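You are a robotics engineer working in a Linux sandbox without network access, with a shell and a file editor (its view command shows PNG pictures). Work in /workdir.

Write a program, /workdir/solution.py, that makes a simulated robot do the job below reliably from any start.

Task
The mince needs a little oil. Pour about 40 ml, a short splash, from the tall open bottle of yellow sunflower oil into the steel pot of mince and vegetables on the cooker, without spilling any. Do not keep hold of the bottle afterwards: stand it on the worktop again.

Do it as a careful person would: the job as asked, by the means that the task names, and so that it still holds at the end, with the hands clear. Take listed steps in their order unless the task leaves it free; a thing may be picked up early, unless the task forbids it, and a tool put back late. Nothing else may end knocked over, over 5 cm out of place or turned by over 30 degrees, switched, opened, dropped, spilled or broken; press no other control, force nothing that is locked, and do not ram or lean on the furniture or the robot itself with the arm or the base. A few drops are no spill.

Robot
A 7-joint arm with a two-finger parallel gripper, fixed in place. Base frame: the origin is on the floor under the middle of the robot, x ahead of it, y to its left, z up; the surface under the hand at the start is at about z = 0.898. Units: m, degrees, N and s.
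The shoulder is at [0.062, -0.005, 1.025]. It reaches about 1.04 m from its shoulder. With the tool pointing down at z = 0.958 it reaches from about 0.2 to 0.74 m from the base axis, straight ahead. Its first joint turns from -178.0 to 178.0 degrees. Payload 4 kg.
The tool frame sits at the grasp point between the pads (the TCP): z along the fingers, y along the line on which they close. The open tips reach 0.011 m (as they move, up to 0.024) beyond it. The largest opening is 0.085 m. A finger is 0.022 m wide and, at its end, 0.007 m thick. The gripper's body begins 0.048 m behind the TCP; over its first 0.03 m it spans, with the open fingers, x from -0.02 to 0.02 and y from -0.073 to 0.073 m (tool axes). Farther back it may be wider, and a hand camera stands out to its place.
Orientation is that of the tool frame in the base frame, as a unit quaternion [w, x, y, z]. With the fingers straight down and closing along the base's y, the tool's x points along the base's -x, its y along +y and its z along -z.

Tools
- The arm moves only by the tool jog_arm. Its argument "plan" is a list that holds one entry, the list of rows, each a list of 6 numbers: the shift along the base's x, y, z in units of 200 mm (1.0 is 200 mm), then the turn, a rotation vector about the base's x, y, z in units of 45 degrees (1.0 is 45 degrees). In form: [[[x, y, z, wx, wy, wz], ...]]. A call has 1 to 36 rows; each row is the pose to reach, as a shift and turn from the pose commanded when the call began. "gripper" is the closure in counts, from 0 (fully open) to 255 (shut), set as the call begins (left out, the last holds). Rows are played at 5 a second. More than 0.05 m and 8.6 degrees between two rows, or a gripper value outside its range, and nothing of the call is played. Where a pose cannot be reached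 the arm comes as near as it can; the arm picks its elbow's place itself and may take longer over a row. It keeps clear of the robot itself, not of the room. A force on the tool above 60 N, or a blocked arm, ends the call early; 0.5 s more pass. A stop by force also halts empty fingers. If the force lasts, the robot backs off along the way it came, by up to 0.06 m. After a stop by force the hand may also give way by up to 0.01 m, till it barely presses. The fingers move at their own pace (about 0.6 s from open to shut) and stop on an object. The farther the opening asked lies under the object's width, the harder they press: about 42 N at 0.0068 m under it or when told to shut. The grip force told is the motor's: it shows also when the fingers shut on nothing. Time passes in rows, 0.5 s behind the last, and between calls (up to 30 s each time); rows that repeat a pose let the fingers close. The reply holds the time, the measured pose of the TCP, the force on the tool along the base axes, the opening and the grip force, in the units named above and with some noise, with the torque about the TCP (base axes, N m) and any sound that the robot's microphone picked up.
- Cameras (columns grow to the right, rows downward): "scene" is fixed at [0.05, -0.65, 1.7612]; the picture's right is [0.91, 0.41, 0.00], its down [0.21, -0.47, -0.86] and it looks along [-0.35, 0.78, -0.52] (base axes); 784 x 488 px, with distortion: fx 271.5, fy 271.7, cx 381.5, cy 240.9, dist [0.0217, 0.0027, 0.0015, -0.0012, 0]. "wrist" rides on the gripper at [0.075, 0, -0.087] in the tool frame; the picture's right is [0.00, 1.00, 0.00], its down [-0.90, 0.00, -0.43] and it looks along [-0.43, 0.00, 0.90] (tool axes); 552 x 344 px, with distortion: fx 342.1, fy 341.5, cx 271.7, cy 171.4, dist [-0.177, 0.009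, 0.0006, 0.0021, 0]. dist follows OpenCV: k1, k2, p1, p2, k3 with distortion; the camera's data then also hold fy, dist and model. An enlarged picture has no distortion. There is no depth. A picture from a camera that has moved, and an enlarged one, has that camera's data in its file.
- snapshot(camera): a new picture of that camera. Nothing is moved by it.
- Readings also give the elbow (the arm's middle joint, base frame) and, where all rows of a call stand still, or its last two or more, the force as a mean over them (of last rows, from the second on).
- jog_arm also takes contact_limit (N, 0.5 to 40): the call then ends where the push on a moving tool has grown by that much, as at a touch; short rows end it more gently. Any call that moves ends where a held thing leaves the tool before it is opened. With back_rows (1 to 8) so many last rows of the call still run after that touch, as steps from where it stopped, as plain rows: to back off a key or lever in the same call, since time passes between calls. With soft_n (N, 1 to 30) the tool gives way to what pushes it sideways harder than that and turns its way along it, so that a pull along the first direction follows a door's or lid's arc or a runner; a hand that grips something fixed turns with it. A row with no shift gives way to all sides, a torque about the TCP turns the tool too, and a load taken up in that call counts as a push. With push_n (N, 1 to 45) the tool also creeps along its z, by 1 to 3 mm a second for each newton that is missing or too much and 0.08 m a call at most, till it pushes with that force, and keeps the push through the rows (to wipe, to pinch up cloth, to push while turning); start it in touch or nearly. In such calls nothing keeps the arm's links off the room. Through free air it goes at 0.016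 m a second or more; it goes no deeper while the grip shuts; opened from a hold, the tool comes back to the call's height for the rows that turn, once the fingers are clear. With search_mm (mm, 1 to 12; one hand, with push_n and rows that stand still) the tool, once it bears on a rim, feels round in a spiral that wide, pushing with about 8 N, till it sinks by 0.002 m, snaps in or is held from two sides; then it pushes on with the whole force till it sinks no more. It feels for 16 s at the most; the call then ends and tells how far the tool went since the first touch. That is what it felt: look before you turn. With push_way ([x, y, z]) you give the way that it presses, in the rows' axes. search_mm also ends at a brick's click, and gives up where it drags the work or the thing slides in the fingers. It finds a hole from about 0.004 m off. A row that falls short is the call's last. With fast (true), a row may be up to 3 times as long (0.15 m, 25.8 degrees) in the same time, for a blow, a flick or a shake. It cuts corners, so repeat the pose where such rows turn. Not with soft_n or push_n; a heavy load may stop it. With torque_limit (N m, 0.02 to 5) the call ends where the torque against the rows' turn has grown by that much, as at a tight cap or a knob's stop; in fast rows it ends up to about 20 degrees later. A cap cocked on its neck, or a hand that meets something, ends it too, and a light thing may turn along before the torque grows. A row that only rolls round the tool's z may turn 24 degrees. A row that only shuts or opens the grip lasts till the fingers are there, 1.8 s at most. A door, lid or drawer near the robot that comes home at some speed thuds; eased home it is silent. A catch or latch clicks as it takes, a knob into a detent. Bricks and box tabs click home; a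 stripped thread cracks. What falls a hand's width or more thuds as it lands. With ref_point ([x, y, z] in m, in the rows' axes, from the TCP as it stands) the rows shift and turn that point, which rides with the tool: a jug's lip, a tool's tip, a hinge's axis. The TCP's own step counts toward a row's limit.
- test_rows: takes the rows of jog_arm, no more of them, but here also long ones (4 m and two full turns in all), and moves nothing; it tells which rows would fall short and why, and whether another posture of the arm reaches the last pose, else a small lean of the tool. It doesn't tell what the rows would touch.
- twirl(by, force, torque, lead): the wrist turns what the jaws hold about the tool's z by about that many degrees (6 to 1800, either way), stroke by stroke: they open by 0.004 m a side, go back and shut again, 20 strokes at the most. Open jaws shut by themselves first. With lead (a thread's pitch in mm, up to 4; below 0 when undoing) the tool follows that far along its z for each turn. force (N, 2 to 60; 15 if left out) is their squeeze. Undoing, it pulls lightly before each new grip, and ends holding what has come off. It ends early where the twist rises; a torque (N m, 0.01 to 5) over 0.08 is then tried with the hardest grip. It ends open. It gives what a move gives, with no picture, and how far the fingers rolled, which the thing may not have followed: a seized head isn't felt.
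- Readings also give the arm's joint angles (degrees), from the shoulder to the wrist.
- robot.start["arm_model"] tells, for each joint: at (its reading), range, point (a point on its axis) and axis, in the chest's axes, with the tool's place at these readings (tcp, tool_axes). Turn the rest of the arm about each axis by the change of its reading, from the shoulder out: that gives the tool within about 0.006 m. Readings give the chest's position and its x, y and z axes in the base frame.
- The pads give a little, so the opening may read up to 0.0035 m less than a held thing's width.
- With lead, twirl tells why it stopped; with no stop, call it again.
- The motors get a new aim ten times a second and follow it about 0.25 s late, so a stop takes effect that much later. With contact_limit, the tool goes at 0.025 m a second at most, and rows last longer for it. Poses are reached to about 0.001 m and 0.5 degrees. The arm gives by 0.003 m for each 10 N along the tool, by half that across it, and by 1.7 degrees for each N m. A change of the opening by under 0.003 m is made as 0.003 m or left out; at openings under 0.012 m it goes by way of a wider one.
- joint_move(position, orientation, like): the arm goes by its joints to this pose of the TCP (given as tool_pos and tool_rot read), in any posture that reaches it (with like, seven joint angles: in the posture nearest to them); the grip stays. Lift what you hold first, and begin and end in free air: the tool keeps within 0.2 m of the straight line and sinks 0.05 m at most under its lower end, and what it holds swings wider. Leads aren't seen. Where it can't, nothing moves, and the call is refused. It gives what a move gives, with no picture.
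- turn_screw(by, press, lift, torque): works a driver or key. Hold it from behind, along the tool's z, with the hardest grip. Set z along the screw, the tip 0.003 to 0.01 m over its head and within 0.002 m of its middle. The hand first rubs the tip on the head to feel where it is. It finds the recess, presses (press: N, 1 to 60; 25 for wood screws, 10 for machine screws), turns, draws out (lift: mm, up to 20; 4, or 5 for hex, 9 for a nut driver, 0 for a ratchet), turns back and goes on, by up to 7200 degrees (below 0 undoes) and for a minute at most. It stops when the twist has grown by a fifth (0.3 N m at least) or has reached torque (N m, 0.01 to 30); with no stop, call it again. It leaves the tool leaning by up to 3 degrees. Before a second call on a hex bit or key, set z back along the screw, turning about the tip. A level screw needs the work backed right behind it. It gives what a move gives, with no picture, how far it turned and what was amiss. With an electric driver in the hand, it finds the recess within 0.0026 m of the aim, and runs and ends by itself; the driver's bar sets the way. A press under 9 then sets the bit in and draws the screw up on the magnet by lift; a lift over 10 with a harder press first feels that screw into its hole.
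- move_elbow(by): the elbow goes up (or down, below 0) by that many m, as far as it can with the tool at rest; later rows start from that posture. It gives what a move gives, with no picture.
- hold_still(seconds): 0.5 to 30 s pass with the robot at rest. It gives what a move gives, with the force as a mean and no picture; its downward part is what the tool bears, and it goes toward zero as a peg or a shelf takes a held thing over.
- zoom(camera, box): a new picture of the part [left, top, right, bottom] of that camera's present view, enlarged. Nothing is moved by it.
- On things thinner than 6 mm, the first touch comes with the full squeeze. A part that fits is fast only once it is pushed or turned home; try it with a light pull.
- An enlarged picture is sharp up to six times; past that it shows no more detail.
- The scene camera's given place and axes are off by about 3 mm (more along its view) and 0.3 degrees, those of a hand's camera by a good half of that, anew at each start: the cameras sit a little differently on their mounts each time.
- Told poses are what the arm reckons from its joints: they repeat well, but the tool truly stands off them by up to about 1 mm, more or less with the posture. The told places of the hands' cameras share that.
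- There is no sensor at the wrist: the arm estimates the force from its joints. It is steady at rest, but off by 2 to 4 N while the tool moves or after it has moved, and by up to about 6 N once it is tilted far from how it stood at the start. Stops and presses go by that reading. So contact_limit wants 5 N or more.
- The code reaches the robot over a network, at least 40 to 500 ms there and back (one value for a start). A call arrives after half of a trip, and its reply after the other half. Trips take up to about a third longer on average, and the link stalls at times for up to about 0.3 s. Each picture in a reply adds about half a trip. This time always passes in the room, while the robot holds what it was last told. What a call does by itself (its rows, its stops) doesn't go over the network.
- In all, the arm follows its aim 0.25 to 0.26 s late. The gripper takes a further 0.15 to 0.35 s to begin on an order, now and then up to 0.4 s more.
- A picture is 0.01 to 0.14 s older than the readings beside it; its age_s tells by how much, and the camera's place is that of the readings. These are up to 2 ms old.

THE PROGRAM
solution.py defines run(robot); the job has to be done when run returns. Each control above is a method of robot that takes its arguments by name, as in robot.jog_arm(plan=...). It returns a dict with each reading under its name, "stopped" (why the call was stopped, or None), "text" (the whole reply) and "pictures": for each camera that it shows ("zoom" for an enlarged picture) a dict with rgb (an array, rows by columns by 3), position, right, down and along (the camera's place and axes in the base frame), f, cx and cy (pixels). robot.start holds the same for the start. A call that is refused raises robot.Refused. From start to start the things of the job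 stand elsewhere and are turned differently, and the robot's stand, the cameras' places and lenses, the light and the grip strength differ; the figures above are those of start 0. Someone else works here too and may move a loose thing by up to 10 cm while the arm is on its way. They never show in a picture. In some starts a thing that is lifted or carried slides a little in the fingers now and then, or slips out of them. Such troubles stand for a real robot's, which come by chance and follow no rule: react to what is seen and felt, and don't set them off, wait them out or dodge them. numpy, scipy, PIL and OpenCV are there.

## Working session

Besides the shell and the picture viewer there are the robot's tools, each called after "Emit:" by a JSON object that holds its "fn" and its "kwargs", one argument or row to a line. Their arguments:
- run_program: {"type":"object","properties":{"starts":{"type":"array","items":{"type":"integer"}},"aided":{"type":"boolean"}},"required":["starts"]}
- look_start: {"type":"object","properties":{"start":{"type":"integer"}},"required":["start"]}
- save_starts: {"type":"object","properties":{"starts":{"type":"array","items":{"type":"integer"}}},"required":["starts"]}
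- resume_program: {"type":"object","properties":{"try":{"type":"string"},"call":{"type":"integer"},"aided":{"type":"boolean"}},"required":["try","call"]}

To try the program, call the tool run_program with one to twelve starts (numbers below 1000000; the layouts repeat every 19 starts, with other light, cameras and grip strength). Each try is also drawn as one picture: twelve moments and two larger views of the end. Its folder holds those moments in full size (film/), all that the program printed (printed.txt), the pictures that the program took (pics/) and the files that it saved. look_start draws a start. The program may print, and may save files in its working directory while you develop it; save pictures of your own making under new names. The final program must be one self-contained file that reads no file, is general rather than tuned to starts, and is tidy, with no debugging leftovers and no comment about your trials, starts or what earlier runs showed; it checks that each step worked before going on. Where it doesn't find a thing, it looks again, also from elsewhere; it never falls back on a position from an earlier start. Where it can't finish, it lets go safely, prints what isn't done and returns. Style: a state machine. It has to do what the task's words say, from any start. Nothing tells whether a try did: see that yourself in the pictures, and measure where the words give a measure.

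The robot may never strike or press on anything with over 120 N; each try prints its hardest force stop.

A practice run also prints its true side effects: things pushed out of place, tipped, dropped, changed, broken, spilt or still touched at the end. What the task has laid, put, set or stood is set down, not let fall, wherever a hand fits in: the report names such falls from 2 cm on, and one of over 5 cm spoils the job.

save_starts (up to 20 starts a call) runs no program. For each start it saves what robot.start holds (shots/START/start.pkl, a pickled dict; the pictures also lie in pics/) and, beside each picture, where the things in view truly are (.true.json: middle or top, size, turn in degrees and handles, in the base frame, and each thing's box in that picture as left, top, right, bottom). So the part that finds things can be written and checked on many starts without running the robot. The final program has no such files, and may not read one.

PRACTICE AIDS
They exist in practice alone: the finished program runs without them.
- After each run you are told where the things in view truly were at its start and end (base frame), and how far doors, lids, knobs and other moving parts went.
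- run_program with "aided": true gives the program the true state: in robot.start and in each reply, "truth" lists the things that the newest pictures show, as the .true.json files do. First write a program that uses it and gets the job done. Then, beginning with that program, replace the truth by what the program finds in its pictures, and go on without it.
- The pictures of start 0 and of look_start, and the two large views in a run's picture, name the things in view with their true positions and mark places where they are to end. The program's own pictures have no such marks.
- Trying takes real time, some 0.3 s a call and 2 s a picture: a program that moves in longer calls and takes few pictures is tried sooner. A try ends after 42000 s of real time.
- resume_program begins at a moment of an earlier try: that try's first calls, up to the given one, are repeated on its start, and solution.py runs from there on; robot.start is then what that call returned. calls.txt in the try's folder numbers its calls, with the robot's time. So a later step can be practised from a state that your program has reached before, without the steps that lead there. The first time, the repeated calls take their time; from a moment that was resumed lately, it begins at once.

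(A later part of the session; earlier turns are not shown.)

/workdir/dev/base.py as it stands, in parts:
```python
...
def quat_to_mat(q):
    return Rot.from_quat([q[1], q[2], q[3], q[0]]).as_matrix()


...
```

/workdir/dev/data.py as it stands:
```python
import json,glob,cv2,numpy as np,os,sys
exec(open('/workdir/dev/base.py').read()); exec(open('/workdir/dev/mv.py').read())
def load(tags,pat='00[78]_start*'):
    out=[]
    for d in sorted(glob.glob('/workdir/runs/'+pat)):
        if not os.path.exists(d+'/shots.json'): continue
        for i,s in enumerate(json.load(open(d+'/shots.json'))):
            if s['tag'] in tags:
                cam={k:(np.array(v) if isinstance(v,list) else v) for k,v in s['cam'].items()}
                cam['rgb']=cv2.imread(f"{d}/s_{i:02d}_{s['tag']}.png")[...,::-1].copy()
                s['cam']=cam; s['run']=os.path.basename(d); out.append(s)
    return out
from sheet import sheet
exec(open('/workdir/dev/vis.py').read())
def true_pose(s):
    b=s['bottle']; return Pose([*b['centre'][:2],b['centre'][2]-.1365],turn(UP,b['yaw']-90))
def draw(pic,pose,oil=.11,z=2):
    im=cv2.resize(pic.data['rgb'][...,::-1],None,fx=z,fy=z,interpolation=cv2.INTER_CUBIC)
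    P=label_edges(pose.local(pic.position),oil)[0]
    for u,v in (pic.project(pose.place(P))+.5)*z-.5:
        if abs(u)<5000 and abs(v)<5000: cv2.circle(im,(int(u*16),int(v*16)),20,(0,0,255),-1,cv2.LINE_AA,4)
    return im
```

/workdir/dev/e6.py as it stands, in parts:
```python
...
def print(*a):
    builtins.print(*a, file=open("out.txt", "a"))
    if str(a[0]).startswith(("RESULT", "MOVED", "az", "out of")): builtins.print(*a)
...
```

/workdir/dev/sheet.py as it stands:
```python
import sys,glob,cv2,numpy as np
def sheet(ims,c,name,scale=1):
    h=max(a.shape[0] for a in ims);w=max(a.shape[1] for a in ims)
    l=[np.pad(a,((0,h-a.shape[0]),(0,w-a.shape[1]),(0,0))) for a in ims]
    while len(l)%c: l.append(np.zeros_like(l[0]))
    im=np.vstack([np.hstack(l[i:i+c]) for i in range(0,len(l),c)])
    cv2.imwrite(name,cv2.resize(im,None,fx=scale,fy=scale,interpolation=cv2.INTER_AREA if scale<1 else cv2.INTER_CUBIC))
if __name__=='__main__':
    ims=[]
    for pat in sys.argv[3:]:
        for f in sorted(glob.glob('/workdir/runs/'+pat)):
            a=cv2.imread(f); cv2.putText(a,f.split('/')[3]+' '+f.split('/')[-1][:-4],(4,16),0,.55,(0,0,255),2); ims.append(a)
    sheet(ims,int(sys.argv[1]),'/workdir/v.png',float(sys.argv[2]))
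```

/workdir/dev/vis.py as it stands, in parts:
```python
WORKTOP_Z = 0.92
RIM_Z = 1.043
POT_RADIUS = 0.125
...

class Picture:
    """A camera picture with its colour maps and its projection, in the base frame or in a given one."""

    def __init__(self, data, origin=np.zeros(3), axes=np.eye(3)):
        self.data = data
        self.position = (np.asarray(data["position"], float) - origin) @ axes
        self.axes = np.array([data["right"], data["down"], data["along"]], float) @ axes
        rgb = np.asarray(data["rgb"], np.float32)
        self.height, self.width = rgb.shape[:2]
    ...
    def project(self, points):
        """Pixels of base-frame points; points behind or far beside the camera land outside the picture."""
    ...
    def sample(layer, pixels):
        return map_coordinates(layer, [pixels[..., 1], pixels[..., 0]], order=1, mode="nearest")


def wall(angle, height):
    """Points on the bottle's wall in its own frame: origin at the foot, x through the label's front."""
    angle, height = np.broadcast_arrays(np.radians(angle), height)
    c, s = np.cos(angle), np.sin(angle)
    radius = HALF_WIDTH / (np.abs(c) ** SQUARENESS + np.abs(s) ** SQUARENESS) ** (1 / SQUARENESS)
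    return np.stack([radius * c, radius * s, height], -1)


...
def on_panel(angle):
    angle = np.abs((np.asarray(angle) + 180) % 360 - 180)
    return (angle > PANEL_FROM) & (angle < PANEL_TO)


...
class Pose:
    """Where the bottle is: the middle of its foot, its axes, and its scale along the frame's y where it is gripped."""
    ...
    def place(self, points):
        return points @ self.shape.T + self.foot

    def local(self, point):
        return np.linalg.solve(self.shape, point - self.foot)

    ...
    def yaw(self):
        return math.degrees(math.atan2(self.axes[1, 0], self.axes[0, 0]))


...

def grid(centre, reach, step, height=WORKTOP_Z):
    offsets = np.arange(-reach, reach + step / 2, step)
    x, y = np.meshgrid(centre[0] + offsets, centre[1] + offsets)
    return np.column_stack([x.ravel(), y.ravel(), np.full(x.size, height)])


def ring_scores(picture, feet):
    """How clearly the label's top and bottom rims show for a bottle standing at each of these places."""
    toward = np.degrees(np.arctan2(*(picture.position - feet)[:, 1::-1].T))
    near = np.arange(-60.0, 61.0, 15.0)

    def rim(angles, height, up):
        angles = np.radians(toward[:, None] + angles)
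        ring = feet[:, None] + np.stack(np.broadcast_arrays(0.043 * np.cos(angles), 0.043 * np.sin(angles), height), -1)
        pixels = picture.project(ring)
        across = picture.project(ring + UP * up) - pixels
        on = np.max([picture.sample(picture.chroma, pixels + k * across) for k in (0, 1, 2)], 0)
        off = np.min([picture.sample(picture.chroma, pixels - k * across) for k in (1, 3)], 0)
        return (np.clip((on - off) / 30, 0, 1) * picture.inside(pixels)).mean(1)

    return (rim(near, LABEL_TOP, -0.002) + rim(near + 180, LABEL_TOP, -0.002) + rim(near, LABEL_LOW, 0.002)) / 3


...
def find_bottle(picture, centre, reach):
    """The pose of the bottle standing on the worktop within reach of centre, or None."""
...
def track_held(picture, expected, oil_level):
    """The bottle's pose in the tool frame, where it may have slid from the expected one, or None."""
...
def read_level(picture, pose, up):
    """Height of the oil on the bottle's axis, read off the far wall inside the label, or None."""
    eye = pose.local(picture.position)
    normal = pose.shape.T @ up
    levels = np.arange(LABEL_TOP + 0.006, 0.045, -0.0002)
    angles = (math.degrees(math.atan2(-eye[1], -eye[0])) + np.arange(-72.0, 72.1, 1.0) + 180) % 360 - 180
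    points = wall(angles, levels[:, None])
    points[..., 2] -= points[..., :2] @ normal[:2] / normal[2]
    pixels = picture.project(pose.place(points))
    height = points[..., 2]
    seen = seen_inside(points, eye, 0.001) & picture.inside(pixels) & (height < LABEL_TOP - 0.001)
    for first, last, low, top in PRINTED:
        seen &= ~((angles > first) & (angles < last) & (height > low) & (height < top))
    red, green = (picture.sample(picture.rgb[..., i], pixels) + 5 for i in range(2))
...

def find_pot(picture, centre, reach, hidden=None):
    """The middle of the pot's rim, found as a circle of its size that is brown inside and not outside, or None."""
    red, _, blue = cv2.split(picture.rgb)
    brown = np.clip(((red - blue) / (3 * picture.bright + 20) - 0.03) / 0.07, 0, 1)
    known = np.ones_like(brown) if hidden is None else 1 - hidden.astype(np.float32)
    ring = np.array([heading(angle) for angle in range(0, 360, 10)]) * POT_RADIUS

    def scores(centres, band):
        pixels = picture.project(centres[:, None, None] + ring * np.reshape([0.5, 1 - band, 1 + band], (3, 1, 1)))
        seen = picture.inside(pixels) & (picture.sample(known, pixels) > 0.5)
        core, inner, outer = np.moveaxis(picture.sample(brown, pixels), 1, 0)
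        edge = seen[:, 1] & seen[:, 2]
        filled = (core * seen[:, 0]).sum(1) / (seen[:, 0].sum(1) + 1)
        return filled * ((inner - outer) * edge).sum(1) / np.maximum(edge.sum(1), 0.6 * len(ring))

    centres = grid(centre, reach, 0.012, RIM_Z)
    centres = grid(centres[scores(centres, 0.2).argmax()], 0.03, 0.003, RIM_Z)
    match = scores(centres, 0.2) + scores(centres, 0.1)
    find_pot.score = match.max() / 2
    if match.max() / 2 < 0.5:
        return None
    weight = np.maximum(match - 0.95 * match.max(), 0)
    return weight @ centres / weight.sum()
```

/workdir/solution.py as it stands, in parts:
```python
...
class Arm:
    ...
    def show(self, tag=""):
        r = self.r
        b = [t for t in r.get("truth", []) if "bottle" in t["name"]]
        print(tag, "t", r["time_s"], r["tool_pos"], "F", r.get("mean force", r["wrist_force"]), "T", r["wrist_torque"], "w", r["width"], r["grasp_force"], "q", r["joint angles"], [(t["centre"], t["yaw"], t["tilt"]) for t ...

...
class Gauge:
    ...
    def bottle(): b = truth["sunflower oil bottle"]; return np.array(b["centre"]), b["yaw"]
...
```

View /workdir/v.png

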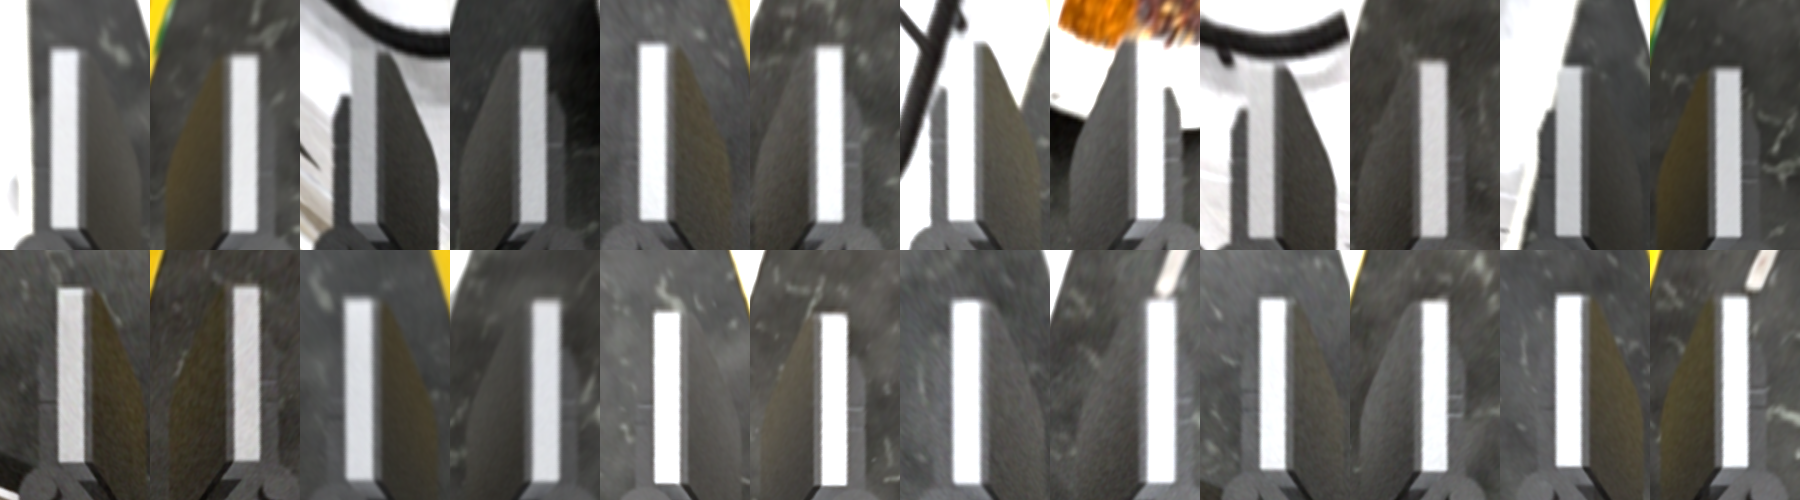

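```bash
cd /workdir/dev; sed -i 's/^RIM_Z = 1.043/RIM_Z = 1.038/; s/if match.max() \/ 2 < 0.5:/if match.max() \/ 2 < 0.65:/' vis.py; cat >> vis.py <<'EOF'


def finger_midline(picture):
    """Where the picture, in the tool frame, puts the middle between the open fingers' light top faces."""
    step = 0.0001
    across = np.arange(0.034, 0.060, step)
    middles = []
    for side in (-1, 1):
        y, z = np.meshgrid(side * across, np.arange(-0.018, -0.003, 0.001))
        profile = picture.sample(picture.bright, picture.project(np.stack([np.full_like(y, 0.011), y, z], -1))).mean(0)
        rise = np.gradient(uniform_filter1d(profile, 7))
        strip = np.minimum(rise[:-54], -rise[54:])
        middles.append(side * (across[strip.argmax()] + 27 * step))
    return float(np.mean(middles)) if abs(middles[1] - middles[0] - 0.094) < 0.006 else 0.0
EOF
cat > p4.py <<'EOF'
from data import *
for tag in('standoff','near','survey'): print([round(1000*finger_midline(Picture(s['cam'],np.array(s['pos']),quat_to_mat(s['rot']))),2) for s in load([tag],'008*')])
EOF
python3 p4.py; cat ../runs/008_start0/calls.txt | head -20; cat ../runs/008_start0/out.txt | head -12; ls ../runs/008_start0/pics | head
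```

```text
[0.8, 0.0, -2.1, 0.75, -0.45, -0.75, 1.35, 0.65, -0.4, 2.9, 0.8, 0.5]
[0.8, -0.4, -1.8, 1.05, -0.6, -0.4, 1.7, 0.45, 0.05, 2.7, 0.7, 0.3]
[0.45, -0.05, -1.7, -0.55, 0.0, -1.35, 2.2, -0.15, -0.75, 2.4, 1.25, 0.0]
1 2.4 s jog_arm
2 4.0 s joint_move
3 4.2 s snapshot
4 4.3 s zoom
5 17.9 s joint_move
6 18.0 s snapshot
7 20.5 s jog_arm
8 20.6 s snapshot
9 23.8 s jog_arm
10 23.9 s snapshot
11 25.6 s jog_arm
12 25.7 s snapshot
13 29.2 s jog_arm
14 30.3 s hold_still
15 32.3 s jog_arm
16 32.4 s snapshot
17 33.8 s jog_arm
18 36.0 s jog_arm
19 38.6 s hold_still
20 38.7 s snapshot
up t 2.4 [0.3065, 0.1521, 1.3501] F [2.3, 1.8, -0.4] T [-0.02, 0.49, -0.21] w 0.0853 0.1 q [19.4, -6.2, -8.8, 56.1, -2.1, 112.1, 150.7] [([0.511, -0.051, 1.056], -2.0, 0)]
survey t 4.0 [0.2296, 0.0597, 1.36] F [1.3, 1.4, 1.0] T [-0.08, 0.31, -0.01] w 0.0853 0.2 q [36.8, -19.9, -3.4, 64.2, 15.0, 117.0, 148.8] [([0.511, -0.051, 1.056], -2.0, 0)]
ready t 17.9 [0.5, -0.1503, 1.3701] F [2.7, 3.0, 2.4] T [0.02, 0.21, -0.18] w 0.0853 0.1 q [-53.3, 8.4, 5.4, 75.3, 108.7, -95.3, -94.6] [([0.511, -0.051, 1.056], -2.0, 0)]
az 43.0 want 51.39330648430828 diag 1
above t 20.5 [0.4308, -0.1262, 1.2597] F [3.1, 2.5, 0.8] T [0.16, -0.01, 0.19] w 0.0853 0.1 q [-58.7, 9.0, 7.8, 99.7, 109.8, -103.4, -66.3] [([0.511, -0.051, 1.056], -2.0, 0)]
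standoff t 23.8 [0.4231, -0.1329, 1.07] F [1.3, 2.6, 1.4] T [0.04, 0.05, 0.04] w 0.0853 0.2 q [-65.6, 36.4, 4.0, 121.3, 109.5, -99.7, -20.0] [([0.511, -0.051, 1.056], -2.0, 0)]
near t 25.6 [0.4632, -0.0941, 1.0202] F [1.2, 1.2, 1.3] T [0.03, -0.3, -0.11] w 0.0853 0.0 q [-59.6, 43.9, 0.6, 124.7, 102.9, -93.0, -11.2] [([0.511, -0.051, 1.056], -2.0, 0)]
in t 30.3 [0.5122, -0.0508, 1.0203] F [1.23, -0.05, 1.02] T [0.14, -0.22, -0.17] w 0.0856 0.4 q [-52.1, 43.7, -3.7, 126.3, 92.6, -87.9, -10.2] [([0.52, -0.044, 1.056], -12.0, 0)]
gripped t 32.3 [0.5128, -0.0503, 1.0207] F [0.36, 1.05, 2.01] T [0.11, -0.14, -0.25] w 0.078 22.7 q [-52.0, 43.9, -3.8, 126.2, 92.4, -88.0, -10.0] [([0.522, -0.043, 1.057], -11.0, 0)]
lifted t 38.6 [0.5114, -0.0506, 1.16] F [1.57, 2.99, -5.82] T [0.4, -0.01, -0.36] w 0.078 22.6 q [-53.4, 22.4, -5.0, 121.5, 92.5, -89.4, -35.9] [([0.52, -0.043, 1.196], -11.0, 0)]
at pot t 48.6 [0.7682, 0.3817, 1.1498] F [1.59, 1.45, -4.66] T [0.14, -0.12, -0.09] w 0.078 22.8 q [7.1, 41.5, -19.9, 88.9, 34.4, -38.6, -14.3] [([0.777, 0.389, 1.185], -11.0, 1)]
tilted t 55.4 [0.7685, 0.3821, 1.1154] F [2.6, 2.6, -5.6] T [0.29, -0.05, 0.12] w 0.078 24.1 q [22.3, 42.6, 5.2, 91.2, 33.2, -50.1, 45.2] [([0.754, 0.414, 1.127], 20.0, 72)]
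000_scene.json
000_scene.png
000_wrist.json
000_wrist.png
003_wrist.json
003_wrist.png
004_zoom.json
004_zoom.png
007_scene.json
007_scene.png
```

```bash
cd /workdir/dev; cat > head.py <<'EOF'
"""Pours about 40 ml of sunflower oil into the pot of mince and stands the bottle on the worktop again.

The bottle is found by fitting a model of its label to the hand camera's pictures, the pot by its rim. The oil's level,
read inside the label while the bottle is held upright, sets the tilt of the splash and tells how much has gone out.
"""
import math

import cv2
import numpy as np
from scipy.ndimage import map_coordinates, uniform_filter1d
from scipy.optimize import brentq, least_squares
from scipy.spatial.transform import Rotation as Rot

UP = np.array([0.0, 0.0, 1.0])
SHOULDER = np.array([0.06, 0.0, 0.0])
WORKTOP_Z = 0.92
WORK_AREA, WORK_REACH = (0.55, 0.0), 0.42
COOKER_AREA, COOKER_REACH = (0.5, 0.45), 0.45

RIM_Z = 1.038
POT_RADIUS = 0.125

# The bottle: a rounded square. Heights count from its foot, angles from the front of its label.
BOTTLE_HEIGHT = 0.273
HALF_WIDTH = 0.0405
SQUARENESS = 3.2
LABEL_LOW, LABEL_TOP = 0.058, 0.1363
PANEL_LOW, PANEL_TOP = 0.0636, 0.1317
PANEL_FROM, PANEL_TO = 60.5, 167.0
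PRINTED = ((-45, 45, 0.111, 0.133), (-17, 17, 0.094, 0.112), (18, 46, 0.077, 0.098), (-180, 180, 0.130, 0.133))
GRIPPED_SQUEEZE = 0.927
ML_PER_M = 5200.0

# How far a fit may stray from its guess: shift (m), turn (degrees) and squeeze.
STANDING = np.array([0.02, 0.02, 0.001, 0.15, 0.15, 15, 0])
HELD = np.array([0.005, 0.003, 0.005, 5, 3, 1, 0.004])

GRIP_HEIGHT = 0.10
HIGHEST_GRIP = 0.128
FLAT_CLOSURE, CORNER_CLOSURE = 45, 35
CARRY_Z, POUR_Z, CLEAR_Z = 1.17, 1.122, 1.35

# Stops on the way to the bottle: distance before its axis, height and downward pitch of the hand.
STATIONS = ((0.11, 1.26, 25), (0.12, 1.07, 0), (0.065, WORKTOP_Z + GRIP_HEIGHT, 0))
SURVEY_POSTURE = [25, -20, 0, 90, 0, 95, 155]
SIDE_POSTURE = [-60, 20, 0, 70, 100, -100, -90]

WANTED_ML, ENOUGH_ML, FIRST_AIM_ML = 40.0, 36.0, 38.0
SPLASH_SHAPE = np.array([0.1, 0.35, 0.65, 0.9] + [1.0] * 9 + [0.85, 0.5, 0.15, 0.0])
ROW_TIME = 0.2


def turn(axis, degrees):
    return Rot.from_rotvec(np.asarray(axis) * math.radians(degrees)).as_matrix()


def heading(degrees):
    return np.array([math.cos(math.radians(degrees)), math.sin(math.radians(degrees)), 0.0])


def bearing(vector):
    return math.degrees(math.atan2(vector[1], vector[0]))


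def wrap(degrees, period=360):
    return (degrees + period / 2) % period - period / 2


def hand_axes(azimuth, pitch=0.0, camera_up=True):
    """Tool axes with the fingers along this azimuth, pitched down by so much, and closing level."""
    z = heading(azimuth) * math.cos(math.radians(pitch)) - UP * math.sin(math.radians(pitch))
    y = heading(azimuth - 90 if camera_up else azimuth + 90)
    return np.column_stack([np.cross(y, z), y, z])


def grid(centre, reach, step, height=WORKTOP_Z):
    offsets = np.arange(-reach, reach + step / 2, step)
    x, y = np.meshgrid(centre[0] + offsets, centre[1] + offsets)
    return np.column_stack([x.ravel(), y.ravel(), np.full(x.size, height)])
EOF
python3 - <<'EOF'
s=open('vis.py').read()
s='\n\n'+s[s.index('class Picture'):]
a=s.index('def grid'); b=s.index('def ring_scores'); s=s[:a]+s[b:]
s=s.replace("math.degrees(math.atan2(self.axes[1, 0], self.axes[0, 0]))","bearing(self.axes[:, 0])")
s=s.replace("angles = (math.degrees(math.atan2(-eye[1], -eye[0])) + np.arange(-72.0, 72.1, 1.0) + 180) % 360 - 180","angles = wrap(bearing(-eye) + np.arange(-72.0, 72.1, 1.0))")
s=s.replace("angle = np.abs((np.asarray(angle) + 180) % 360 - 180)","angle = np.abs(wrap(angle))")
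open('vis.py','w').write(s)
d=open('data.py').read()
d=d.replace("exec(open('/workdir/dev/vis.py').read())","exec(open('/workdir/dev/head.py').read()); exec(open('/workdir/dev/vis.py').read())")
open('data.py','w').write(d)
EOF
cat > job.py <<'EOF'


def kept_level(tilt):
    """The upright level of the oil that just stays in the bottle at this tilt."""
    return 0.10616 - 0.0100 * (tilt - 87) + 0.00019 * (tilt - 87) ** 2


def level_after(level, low, peak):
    """The level that is left after a splash that goes from the tilt low to the tilt peak and back."""
    step = ROW_TIME / 4
    rows = np.r_[0.0, SPLASH_SHAPE]
    for share in np.interp(np.arange(0, len(rows), 0.25), np.arange(len(rows)), rows):
        level -= 1.3 * max(level - kept_level(low + share * (peak - low)), 0.0) ** 1.5 * step
    return level


def onset_tilt(level):
    return brentq(lambda tilt: kept_level(tilt) - level, 70, 105)


def peak_tilt(level, low, wanted_level):
    return brentq(lambda peak: level_after(level, low, peak) - wanted_level, low, 105)


class Trouble(Exception):
    """A step that did not work and that trying on will not mend."""


class Arm:
    """The robot's controls, keeping its latest readings."""

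    def __init__(self, robot):
        self.robot = robot
        self.keep(robot.start)

    def keep(self, reply):
        w, x, y, z = reply["tool_rot"]
        self.position = np.array(reply["tool_pos"], float)
        self.axes = Rot.from_quat([x, y, z, w]).as_matrix()
        self.width, self.grip_force = reply["width"], reply["grasp_force"]
        self.stopped = reply.get("stopped")

    def play(self, shifts, turns, **options):
        rows = np.hstack([np.asarray(shifts) / 0.2, np.asarray(turns) / 45])
        self.keep(self.robot.jog_arm(plan=[rows.tolist()], **options))

    def turn_to(self, axes):
        return np.degrees(Rot.from_matrix(axes @ self.axes.T).as_rotvec())

    def at(self, position, axes):
        return np.linalg.norm(position - self.position) < 0.006 and np.linalg.norm(self.turn_to(axes)) < 2.5

    def move(self, position, axes=None, speed=0.12, spin=25, **options):
        """Goes in a straight line, starting and ending softly. Tells whether it arrived."""
        axes = self.axes if axes is None else axes
        shift, rotation = position - self.position, self.turn_to(axes)
        seconds = math.pi / 2 * max(np.linalg.norm(shift) / speed, np.linalg.norm(rotation) / spin)
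        count = int(np.clip(math.ceil(seconds / ROW_TIME), 2, 36))
        shares = (1 - np.cos(np.linspace(0, math.pi, count + 1)[1:, None])) / 2
        self.play(shares * shift, shares * rotation, **options)
        return not self.stopped and self.at(position, axes)

    def swing(self, position, axes, posture):
        x, y, z, w = Rot.from_matrix(axes).as_quat().tolist()
        self.keep(self.robot.joint_move(position=list(position), orientation=[w, x, y, z], like=posture))
        if not self.at(position, axes):
            raise Trouble("the arm could not change its posture")

    def grip(self, closure):
        self.play(np.zeros((5, 3)), np.zeros((5, 3)), gripper=closure)

    def rest(self, seconds=0.5):
        self.keep(self.robot.hold_still(seconds=seconds))

    def look(self, camera, box=None):
        if box is None:
            return self.robot.snapshot(camera=camera)["pictures"][camera]
        return self.robot.zoom(camera=camera, box=[int(edge) for edge in box])["pictures"]["zoom"]

    def in_tool_frame(self, data):
        return Picture(data, self.position, self.axes)


class Job:
    """The state machine: each state does one step, checks it and returns the next state, or None at the end."""

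    def __init__(self, robot):
        self.arm = Arm(robot)
        self.pot = find_pot(Picture(robot.start["pictures"]["scene"]), COOKER_AREA, COOKER_REACH)
        self.bottle = None
        self.held = None
        self.home = None
        self.closure = None
        self.midline = 0.0
        self.side_posture = False
        self.first_level = None
        self.poured = 0.0
        self.splashes = 0
        self.last_splash = None
        self.tilt_error = 0.0
        self.finished_pouring = False
        self.standing = True
        self.problems = []
        self.visits = {}

    def run(self):
        state = self.survey
        while state is not None:
            try:
                self.visits[state] = self.visits.get(state, 0) + 1
                if self.visits[state] > 8:
                    raise Trouble(f"the step '{state.__name__}' kept failing")
                state = state()
            except (Trouble, self.arm.robot.Refused) as trouble:
                self.problems.append(str(trouble))
                state = self.give_up()
        self.report()

    def give_up(self):
        """Ends the pouring and chooses the safest way to get the hand clear."""
        self.finished_pouring = True
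        self.visits.clear()
        if len(self.problems) > 3:
            return None
        if self.held is None:
            return self.withdraw
        return self.put_back if len(self.problems) < 3 else self.release

    def report(self):
        if self.poured < 0.75 * WANTED_ML:
            self.problems.append(f"only about {self.poured:.0f} ml of oil are in the pot")
        if self.poured > 1.25 * WANTED_ML:
            self.problems.append(f"about {self.poured:.0f} ml of oil went into the pot, which is too much")
        if not self.standing:
            self.problems.append("the bottle was not seen standing on the worktop")
        if self.problems:
            print("Not done: " + "; ".join(self.problems) + ".")
        else:
            print(f"Poured about {self.poured:.0f} ml; the bottle stands on the worktop.")

    # States

    def survey(self):
        """Looks over the worktop from above, from further places if need be, for the bottle and the pot."""
        self.rise()
        self.bottle = None
        for azimuth, pitch in ((0, 67), (35, 62), (-20, 62), (10, 78)):
            position = SHOULDER + heading(azimuth + 20) * 0.18 + UP * 1.36
            self.arm.swing(position, hand_axes(azimuth, pitch, camera_up=False), SURVEY_POSTURE)
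            self.side_posture = False
            self.bottle = self.bottle or self.search_bottle("wrist")
            if self.pot is None:
                self.pot = self.search_pot(COOKER_AREA, COOKER_REACH)
            if self.bottle and self.pot is not None:
                break
        self.bottle = self.bottle or self.search_bottle("scene")
        self.standing = self.bottle is not None
        if self.bottle is None or self.pot is None:
            raise Trouble("the pot was not found" if self.bottle else "no standing bottle was found")
        if self.finished_pouring:
            return None
        self.arm.swing(np.array([0.5, -0.15, 1.37]), hand_axes(35, 20), SIDE_POSTURE)
        self.side_posture = True
        return self.approach

    def approach(self):
        """Comes down in front of the bottle, looking at every stop whether it is still where it was."""
        azimuth = self.grip_azimuth()
        for back, height, pitch in STATIONS:
            if not self.arm.move(self.beside_bottle(azimuth, back, height), hand_axes(azimuth, pitch)):
                raise Trouble("the way to the bottle is blocked or out of reach")
            data = self.arm.look("wrist")
            before, self.bottle = self.bottle, find_bottle(Picture(data), self.bottle.foot, 0.15)
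            if self.bottle is None:
                return self.survey
            turned = wrap(self.bottle.yaw - azimuth, 45)
            if np.linalg.norm(self.bottle.foot - before.foot) > 0.015 or abs(turned) > 6:
                self.back_off()
                return self.approach
            azimuth += turned
        self.midline = finger_midline(self.arm.in_tool_frame(data))
        return self.grasp

    def grasp(self):
        """Lines the fingers up, slides them round the label and closes them gently on the thin plastic."""
        azimuth = bearing(self.arm.axes[:, 2])
        azimuth += wrap(self.bottle.yaw - azimuth, 45)
        axes = hand_axes(azimuth)
        for back, speed in ((0.06, 0.04), (0.0, 0.03)):
            if not self.arm.move(self.beside_bottle(azimuth, back, WORKTOP_Z + GRIP_HEIGHT), axes, speed):
                return self.survey
        expected = Pose((self.bottle.foot - self.arm.position) @ self.arm.axes, self.arm.axes.T @ self.bottle.axes)
        between = self.track(expected)
        if between is None:
            return self.survey
        ahead = between.place(UP * GRIP_HEIGHT)[2]
        if ahead > 0.006:
            self.arm.move(self.arm.position + self.arm.axes[:, 2] * ahead, speed=0.03)
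        self.closure = FLAT_CLOSURE if abs(wrap(self.bottle.yaw - azimuth, 90)) < 22.5 else CORNER_CLOSURE
        self.arm.grip(self.closure)
        self.held = self.track(Pose(between.foot, between.axes, GRIPPED_SQUEEZE)) if self.gripping() else None
        if self.held is None:
            self.arm.grip(0)
            return self.survey
        self.home = (self.arm.position, self.arm.axes, self.held)
        return self.lift

    def lift(self):
        self.standing = False
        for height, speed in ((self.arm.position[2] + 0.02, 0.04), (CARRY_Z, 0.12)):
            self.carry_to(np.r_[self.arm.position[:2], height], self.home[1], speed)
            mend = self.check_hold()
            if mend:
                return mend
        return self.carry

    def carry(self):
        """Stops where the hand camera sees the pot past the bottle, then goes on to the pot's side."""
        for aside in (0, 12, -12):
            azimuth = bearing(self.pot - SHOULDER) + 15
            position = self.pot - heading(azimuth + 33) * 0.5 + heading(azimuth) * 0.087
            self.carry_to(np.r_[position[:2], 1.22], hand_axes(azimuth + aside))
            mend = self.check_hold()
            if mend:
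                return mend
            seen = self.search_pot(self.pot, 0.15)
            if seen is not None:
                self.pot = seen
                break
        self.carry_to(*self.pour_pose(0, CARRY_Z))
        return self.measure

    def measure(self):
        """Reads the oil's level beside the pot and decides whether more has to go in."""
        mend = self.check_hold()
        if mend:
            return mend
        level = self.oil_level()
        if level is None:
            raise Trouble("the oil's level could not be read")
        if self.first_level is None:
            self.first_level = level
        self.poured = (self.first_level - level) * ML_PER_M
        if self.last_splash:
            before, low, peak = self.last_splash
            self.tilt_error = peak_tilt(before, low, min(level, before - 0.0003)) - peak
            self.last_splash = None
        self.finished_pouring = self.poured >= ENOUGH_ML or self.splashes >= 4
        return self.put_back if self.finished_pouring else self.pour

    def pour(self):
        """Tilts the mouth over the pot to just short of flowing, gives one timed splash and rights the bottle."""
        level = self.first_level - self.poured / ML_PER_M
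        dose = (WANTED_ML if self.splashes else FIRST_AIM_ML) - self.poured
        self.carry_to(*self.pour_pose(onset_tilt(level) - 4, POUR_Z), spin=20)
        self.arm.rest()
        seen = find_pot(Picture(self.arm.look("scene")), self.pot, 0.15)
        if seen is not None and np.linalg.norm(seen - self.pot) > 0.04:
            self.carry_to(*self.pour_pose(0, CARRY_Z), spin=20)
            self.pot = seen
            return self.carry
        if not self.gripping():
            return self.release
        low = self.tilt()
        peak = peak_tilt(level, low, level - dose / ML_PER_M) - self.tilt_error
        axis = -heading(bearing(self.pot - SHOULDER))
        self.arm.play(np.zeros((len(SPLASH_SHAPE), 3)), np.outer(SPLASH_SHAPE * (peak - low), axis))
        self.splashes += 1
        self.poured += dose
        self.last_splash = None if self.arm.stopped else (level, low, peak)
        self.carry_to(*self.pour_pose(0, CARRY_Z), spin=20)
        return self.measure

    def put_back(self):
        """Carries the bottle to where it stood and lowers it, upright, until the worktop bears it."""
        if self.tilt() > 20:
            self.carry_to(*self.pour_pose(0, CARRY_Z), spin=20)
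        position, axes = self.home_pose()
        if np.linalg.norm((position - self.arm.position)[:2]) > 0.03:
            self.carry_to(np.r_[position[:2], CARRY_Z], axes)
        for gap in (0.05, 0.012):
            self.held = self.track(self.held) or self.held
            position, axes = self.home_pose()
            if self.gripping() and self.arm.position[2] > position[2] + gap:
                self.carry_to(position + UP * gap, axes, speed=2 * gap)
        for _ in range(4):
            if not self.gripping():
                return self.release
            position, axes = self.home_pose()
            self.arm.move(position - UP * 0.004, axes, speed=0.02, contact_limit=7)
            self.held = self.track(self.held) or self.held
            if self.arm.position[2] < self.home_pose()[0][2] + 0.002:
                return self.release
        raise Trouble("the bottle did not come down on the worktop")

    def release(self):
        """Opens the fingers, draws them back and looks whether the bottle stands."""
        self.arm.grip(0)
        if self.arm.width < 0.083:
            self.arm.grip(0)
        self.held = None
        self.arm.move(self.arm.position - self.arm.axes[:, 2] * 0.12, speed=0.05)
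        self.bottle = find_bottle(Picture(self.arm.look("wrist")), self.bottle.foot, 0.15)
        self.standing = self.bottle is not None
        if not self.standing:
            return self.survey
        self.back_off()
        return None if self.finished_pouring else self.approach

    def withdraw(self):
        if self.side_posture:
            self.back_off()
        return None

    # Looking

    def search_bottle(self, camera):
        """Searches the camera's whole view, then its parts enlarged."""
        picture = Picture(self.arm.look(camera))
        size = np.array([picture.width, picture.height])
        found = find_bottle(picture, WORK_AREA, WORK_REACH)
        corners = [size * (x, y) for y in (0, 0.25, 0.5) for x in (0.25, 0, 0.5)]
        if found:
            corners.insert(0, np.clip(picture.project(found.foot + UP * GRIP_HEIGHT) - size / 4, 0, size / 2))
        for corner in corners:
            found = find_bottle(Picture(self.arm.look(camera, [*corner, *(corner + size / 2)])), WORK_AREA, WORK_REACH)
            if found:
                return found
        return None

    def search_pot(self, centre, reach):
        data = self.arm.look("wrist")
        hidden = None if self.held is None else bottle_mask(self.arm.in_tool_frame(data), self.held)
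        found = find_pot(Picture(data), centre, reach, hidden)
        return find_pot(Picture(self.arm.look("scene")), centre, reach) if found is None else found

    def track(self, expected):
        level = 0.11 if self.first_level is None else self.first_level
        return track_held(self.arm.in_tool_frame(self.arm.look("wrist")), expected, level)

    def oil_level(self):
        """The level on which two readings agree; the bottle leans a little differently for each."""
        position, axes = self.pour_pose(0, CARRY_Z)
        readings = []
        for pitch in (0, 6, 12, -6, 3, 9):
            self.carry_to(position, axes @ turn((0, 1, 0), -pitch), spin=10)
            self.arm.rest()
            picture = self.arm.in_tool_frame(self.arm.look("wrist"))
            pose = track_held(picture, self.held, 0.11)
            if pose is None:
                continue
            self.held = pose
            level = read_level(picture, pose, self.arm.axes[2])
            if level is None:
                continue
            for earlier in readings:
                if abs(level - earlier) < 0.0007:
                    return (level + earlier) / 2
            readings.append(level)
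        return None

    def gripping(self):
        return self.arm.grip_force > 4 and self.arm.width > 0.0865 - 0.000335 * self.closure

    def check_hold(self):
        """None while the bottle sits well between the fingers, else the state that mends it."""
        if not self.gripping():
            return self.release
        pose = self.track(self.held) or self.track(self.held)
        if pose is None:
            return self.put_back
        self.held = pose
        if pose.local(np.zeros(3))[2] > HIGHEST_GRIP or abs(pose.axes[2, 2]) > 0.15:
            return self.put_back
        return None

    # Poses and moves

    def grip_azimuth(self):
        """A direction within the arm's reach that meets the bottle square on if it can, else on a corner."""
        offset = (self.bottle.foot - SHOULDER)[:2]
        radii = (0.36, 0.46, 0.58, 0.72, 0.8)
        least = np.interp(np.linalg.norm(offset), radii, (42, 37, 20, 15, 12))
        most = np.interp(np.linalg.norm(offset), radii, (82, 82, 76, 66, 56))
        best = bearing(offset) + (least + most) / 2
        square = wrap(self.bottle.yaw - best, 90)
        return best + (square if abs(square) <= (most - least) / 2 else wrap(square, 45))

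    def beside_bottle(self, azimuth, back, height):
        position = self.bottle.foot - heading(azimuth) * back - heading(azimuth - 90) * self.midline
        return np.r_[position[:2], height]

    def pour_pose(self, tilt, height):
        """The hand to the pot's right, rolled by tilt, placed so that the lying bottle's mouth is over the pot."""
        azimuth = bearing(self.pot - SHOULDER)
        mouth = self.held.place(UP * BOTTLE_HEIGHT)
        position = (self.pot + heading(azimuth - 90) * max(mouth[0] + 0.037, 0.2)
                    + heading(azimuth) * (0.01 - np.clip(mouth[2], -0.02, 0.02)))
        return np.r_[position[:2], height], turn(heading(azimuth), -tilt) @ hand_axes(azimuth)

    def home_pose(self):
        """The hand's pose that stands the bottle, as it now sits in the fingers, where it was taken."""
        position, axes, held = self.home
        pitch = math.degrees(math.asin(self.held.axes[2, 2]) - math.asin(held.axes[2, 2]))
        levelled = axes @ turn((0, 1, 0), pitch)
        return position + axes @ held.foot - levelled @ self.held.foot, levelled

    def tilt(self):
        lean = self.held.axes[2, 2]
        return math.degrees(math.acos(min(1.0, self.arm.axes[2] @ [math.sqrt(1 - lean ** 2), 0, lean])))

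    def carry_to(self, position, axes, speed=0.12, spin=25):
        for _ in range(2):
            if self.arm.move(position, axes, speed, spin) or not self.gripping():
                return
        raise Trouble("the arm was stopped on its way with the bottle")

    def back_off(self):
        """From in front of the bottle, goes straight back and then up above its top."""
        azimuth = bearing(self.arm.axes[:, 2])
        _, height, pitch = STATIONS[0]
        if self.arm.position[2] > height - 0.01:
            return
        if self.bottle is None:
            back = 0.1 if self.arm.position[2] < 1.05 else 0.0
        else:
            back = np.clip(0.11 - (self.bottle.foot - self.arm.position) @ heading(azimuth), 0, 0.12)
        if back > 0.005:
            self.arm.move(self.arm.position - heading(azimuth) * back, speed=0.06)
        self.arm.move(np.r_[self.arm.position[:2], height], hand_axes(azimuth, pitch))

    def rise(self):
        """Takes the hand high enough to swing over the bottle."""
        if self.side_posture:
            self.back_off()
            self.arm.move(np.r_[self.arm.position[:2], CLEAR_Z])
        elif self.arm.position[2] < CLEAR_Z - 0.02:
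            azimuth = bearing(self.arm.position - SHOULDER)
            self.arm.move(SHOULDER + heading(azimuth) * 0.29 + UP * CLEAR_Z,
                          turn(heading(azimuth + 90), -18) @ self.arm.axes)
        if self.arm.position[2] < CLEAR_Z - 0.05:
            raise Trouble("the hand could not rise clear of the bottle")


def run(robot):
    Job(robot).run()
EOF
python3 - <<'EOF'
s=open('vis.py').read()
a=s.index('def find_pot')
s=s[:a]+'''def bottle_mask(picture, pose):
    """The pixels that the held bottle covers."""
    outline = picture.project(pose.place(wall(np.arange(0.0, 360.0, 10.0), np.arange(0.08, 0.2, 0.01)[:, None])))
    hull = cv2.convexHull(np.clip(outline, -2000, 2000).reshape(-1, 2).astype(np.int32))
    return cv2.fillConvexPoly(np.zeros((picture.height, picture.width), np.uint8), hull, 1) > 0


'''+s[a:]
open('vis.py','w').write(s)
EOF
cat > trace.py <<'EOF'


# ---- development tracing ----
import json as _json, builtins as _b
_log = []; _shots = []; _truth = {}
def _note(*a): _b.print(*a, file=open("out.txt", "a"))
def _wrap_state(name):
    f = getattr(Job, name)
    def g(self):
        _note("==", name, "t", _log[-1]["t"] if _log else 0); return f(self)
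    g.__name__ = name; setattr(Job, name, g)
for _n in ("survey", "approach", "grasp", "lift", "carry", "measure", "pour", "put_back", "release", "withdraw"): _wrap_state(_n)
_keep = Arm.keep
def _keep2(self, r):
    _keep(self, r)
    for t in r.get("truth", []): _truth[t["name"]] = t
    b = _truth.get("sunflower oil bottle")
    _log.append(dict(t=r["time_s"], pos=r["tool_pos"], rot=r["tool_rot"], w=r["width"], g=r["grasp_force"], f=r.get("mean force"), q=r["joint angles"], b=b))
    _note("  t %.1f" % r["time_s"], r["tool_pos"], "w", r["width"], r["grasp_force"], "q", r["joint angles"], r.get("stopped") or "", [(k, r[k]) for k in r if k.startswith("out of") or "sound" in k or "hear" in k] or "", (b["centre"], b["yaw"], b["tilt"]) if b else "")
Arm.keep = _keep2
def _traced(name, show):
    f = globals()[name]
    def g(*a, **k):
        r = f(*a, **k); _note("   ", name, show(f, a, r)); return r
    globals()[name] = g
    return f
def _share(name):
    f = globals()[name]; return f.__dict__
_traced("find_bottle", lambda f, a, r: (None if r is None else (r.foot.round(4).tolist(), round(r.yaw + 90, 1)), _share("find_bottle")))
_traced("track_held", lambda f, a, r: (None if r is None else ("h %.1f" % (1e3 * r.local(np.zeros(3))[2]), (1e3 * r.place(UP * .1)).round(1)[1:].tolist(), np.degrees(r.axes[1:, 2]).round(2).tolist(), "yaw %.1f" % wrap(math.degrees(math.atan2(r.axes[1, 0], r.axes[2, 0])), 45), round(r.squeeze, 3)), np.round(_share("track_held")["share"], 2).tolist()))
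_traced("read_level", lambda f, a, r: (None if r is None else round(r * 1e3, 2), round(float(_share("read_level")["dbg"][1].max()), 2)))
_traced("find_pot", lambda f, a, r: (None if r is None else r.round(3).tolist(), round(float(_share("find_pot")["score"]), 2)))
_traced("finger_midline", lambda f, a, r: round(r * 1e3, 2))
_splashes = []
_measure = Job.measure
def _measure2(self):
    ls = self.last_splash; nxt = _measure(self)
    if ls and not self.last_splash:
        _splashes.append(dict(before=ls[0], low=ls[1], peak=ls[2], after=self.first_level - self.poured / ML_PER_M, closure=self.closure, err=self.tilt_error))
        _note("  SPLASH", _splashes[-1], "poured", self.poured); _json.dump(_splashes, open("splashes.json", "w"))
    return nxt
_measure2.__name__ = "measure"; Job.measure = _measure2
_run = run
def run(robot):
    try: _run(robot)
    finally:
        _json.dump(_log, open("log.json", "w"))
        print("t %.0f" % _log[-1]["t"], [(round(s["before"] * 1e3, 1), round((s["before"] - s["after"]) * ML_PER_M, 1), round(s["err"], 2), s["closure"]) for s in _splashes])
EOF
cat > build.sh <<'EOF'
#!/bin/sh
# build.sh dev [extra.py] | final
cd /workdir/dev
if [ "$1" = final ]; then cat head.py vis.py job.py | grep -vE '^ +(find_bottle|track_held|read_level|find_pot)\.(share|dbg|score) =' > ../solution.py
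else cat head.py vis.py job.py trace.py $2 > ../solution.py; fi
python3 -m py_compile ../solution.py && echo built
EOF
chmod +x build.sh; ./build.sh dev
python3 - <<'EOF'
exec(open('/workdir/solution.py').read().split('# ---- dev')[0])
for L in(.085,.103,.12):
    lo=onset_tilt(L)-4; p=peak_tilt(L,lo,L-38/5200); print(L,lo,p,[round((L-level_after(L,lo,p+e))*5200,1) for e in(-.15,.15)])
print(hand_axes(0)@turn((0,1,0),-10))
EOF
```

```text
built
0.085 85.20868772812722 91.97672046997943 [np.float64(35.2), np.float64(40.8)]
0.103 83.31792039416348 89.87161416652972 [np.float64(35.0), np.float64(41.1)]
0.12 81.65059688649215 88.0428508325374 [np.float64(34.8), np.float64(41.3)]
[[ 1.73648178e-01  6.12323400e-17  9.84807753e-01]
 [ 0.00000000e+00 -1.00000000e+00  0.00000000e+00]
 [ 9.84807753e-01  0.00000000e+00 -1.73648178e-01]]
```

Emit:
{"fn": "run_program", "kwargs": {
  "starts": [0,13,15],
  "aided": true
}}

```text
start 0: the program ran to its end; ended at 3 s after 2 calls; force stops 0; side effects: none; picture: runs/009_start0/film.png
truly, at the start (base frame, m): sunflower oil bottle middle [0.511, -0.051, 1.056], turned -2.0 degrees; steel pot middle [0.613, 0.524, 0.991], turned -105.0 degrees; medium burner cap middle [0.432, 0.335, 0.919], turned -45.0 degrees; pan support middle [0.521, 0.419, 0.918], turned -45.0 degrees; back right burner knob middle [0.331, 0.197, 0.828], turned to 0.0 degrees (shut 0.0, open 170.0); front right burner knob middle [0.384, 0.144, 0.828], turned to 0.0 degrees (shut 0.0, open 170.0); wooden spoon middle [0.564, 0.509, 1.013], turned -20.0 degrees
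truly, at the end (base frame, m): sunflower oil bottle middle [0.511, -0.051, 1.056], turned -2.0 degrees; steel pot middle [0.613, 0.524, 0.991], turned -105.0 degrees
truly, parts that move: back right burner knob turns from 0 (shut) to 170 (open) degrees: 0 at the start, 0 to 0 on the way, 0 at the end; front right burner knob turns from 0 (shut) to 170 (open) degrees: 0 at the start, 0 to 0 on the way, 0 at the end
Not done: it found no way there; nothing moved; only about 0 ml of oil are in the pot.
t 3 []

start 13: the program ran to its end; ended at 147 s after 66 calls; force stops 0; side effects: none; picture: runs/009_start13/film.png
truly, at the start (base frame, m): sunflower oil bottle middle [0.566, -0.03, 1.056], turned 162.0 degrees; steel pot middle [0.648, 0.559, 0.991], turned -105.0 degrees; medium burner cap middle [0.467, 0.37, 0.919], turned -45.0 degrees; small burner cap middle [0.265, 0.572, 0.919], turned -45.0 degrees; oven temperature knob middle [0.216, 0.383, 0.828], turned to 0.0 degrees (shut 0.0, open 270.0)
truly, at the end (base frame, m): sunflower oil bottle middle [0.566, -0.03, 1.056], turned 163.0 degrees; steel pot middle [0.648, 0.559, 0.991], turned -105.0 degrees
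truly, parts that move: oven temperature knob turns from 0 (shut) to 270 (open) degrees: 0 at the start, 0 to 0 on the way, 0 at the end; top drawer slides from 0 (shut) to 475 (open) mm: 0 at the start, 0 to 0 on the way, 0 at the end; front right burner knob turns from 0 (shut) to 170 (open) degrees: 0 at the start, 0 to 0 on the way, 0 at the end; back right burner knob turns from 0 (shut) to 170 (open) degrees: 0 at the start, 0 to 0 on the way, 0 at the end; second drawer slides from 0 (shut) to 475 (open) mm: 0 at the start, 0 to 0 on the way, 0 at the end; socket switch turns from -7 (shut) to 7 (open) degrees: -7 at the start, -7 to -7 on the way, -7 at the end; second socket switch turns from -7 (shut) to 7 (open) degrees: 7 at the start, 7 to 7 on the way, 7 at the end
Poured about 43 ml; the bottle stands on the worktop.
t 147 [(95.5, 32.9, -0.26, 45), (89.2, 10.0, -0.05, 45)]

start 15: the program ran to its end; ended at 149 s after 66 calls; force stops 0; side effects: none; picture: runs/009_start15/film.png
truly, at the start (base frame, m): sunflower oil bottle middle [0.626, -0.17, 1.056], turned -76.0 degrees; steel pot middle [0.577, 0.559, 0.991], turned -105.0 degrees
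truly, at the end (base frame, m): sunflower oil bottle middle [0.626, -0.171, 1.056], turned -76.0 degrees; steel pot middle [0.577, 0.559, 0.991], turned -105.0 degrees
truly, parts that move: top drawer slides from 0 (shut) to 475 (open) mm: 0 at the start, 0 to 0 on the way, 0 at the end; second drawer slides from 0 (shut) to 475 (open) mm: 0 at the start, 0 to 0 on the way, 0 at the end; socket switch turns from -7 (shut) to 7 (open) degrees: -7 at the start, -7 to -7 on the way, -7 at the end; second socket switch turns from -7 (shut) to 7 (open) degrees: 7 at the start, 7 to 7 on the way, 7 at the end
Poured about 42 ml; the bottle stands on the worktop.
t 149 [(92.7, 34.8, -0.17, 45), (86.0, 7.5, 0.03, 45)]
```

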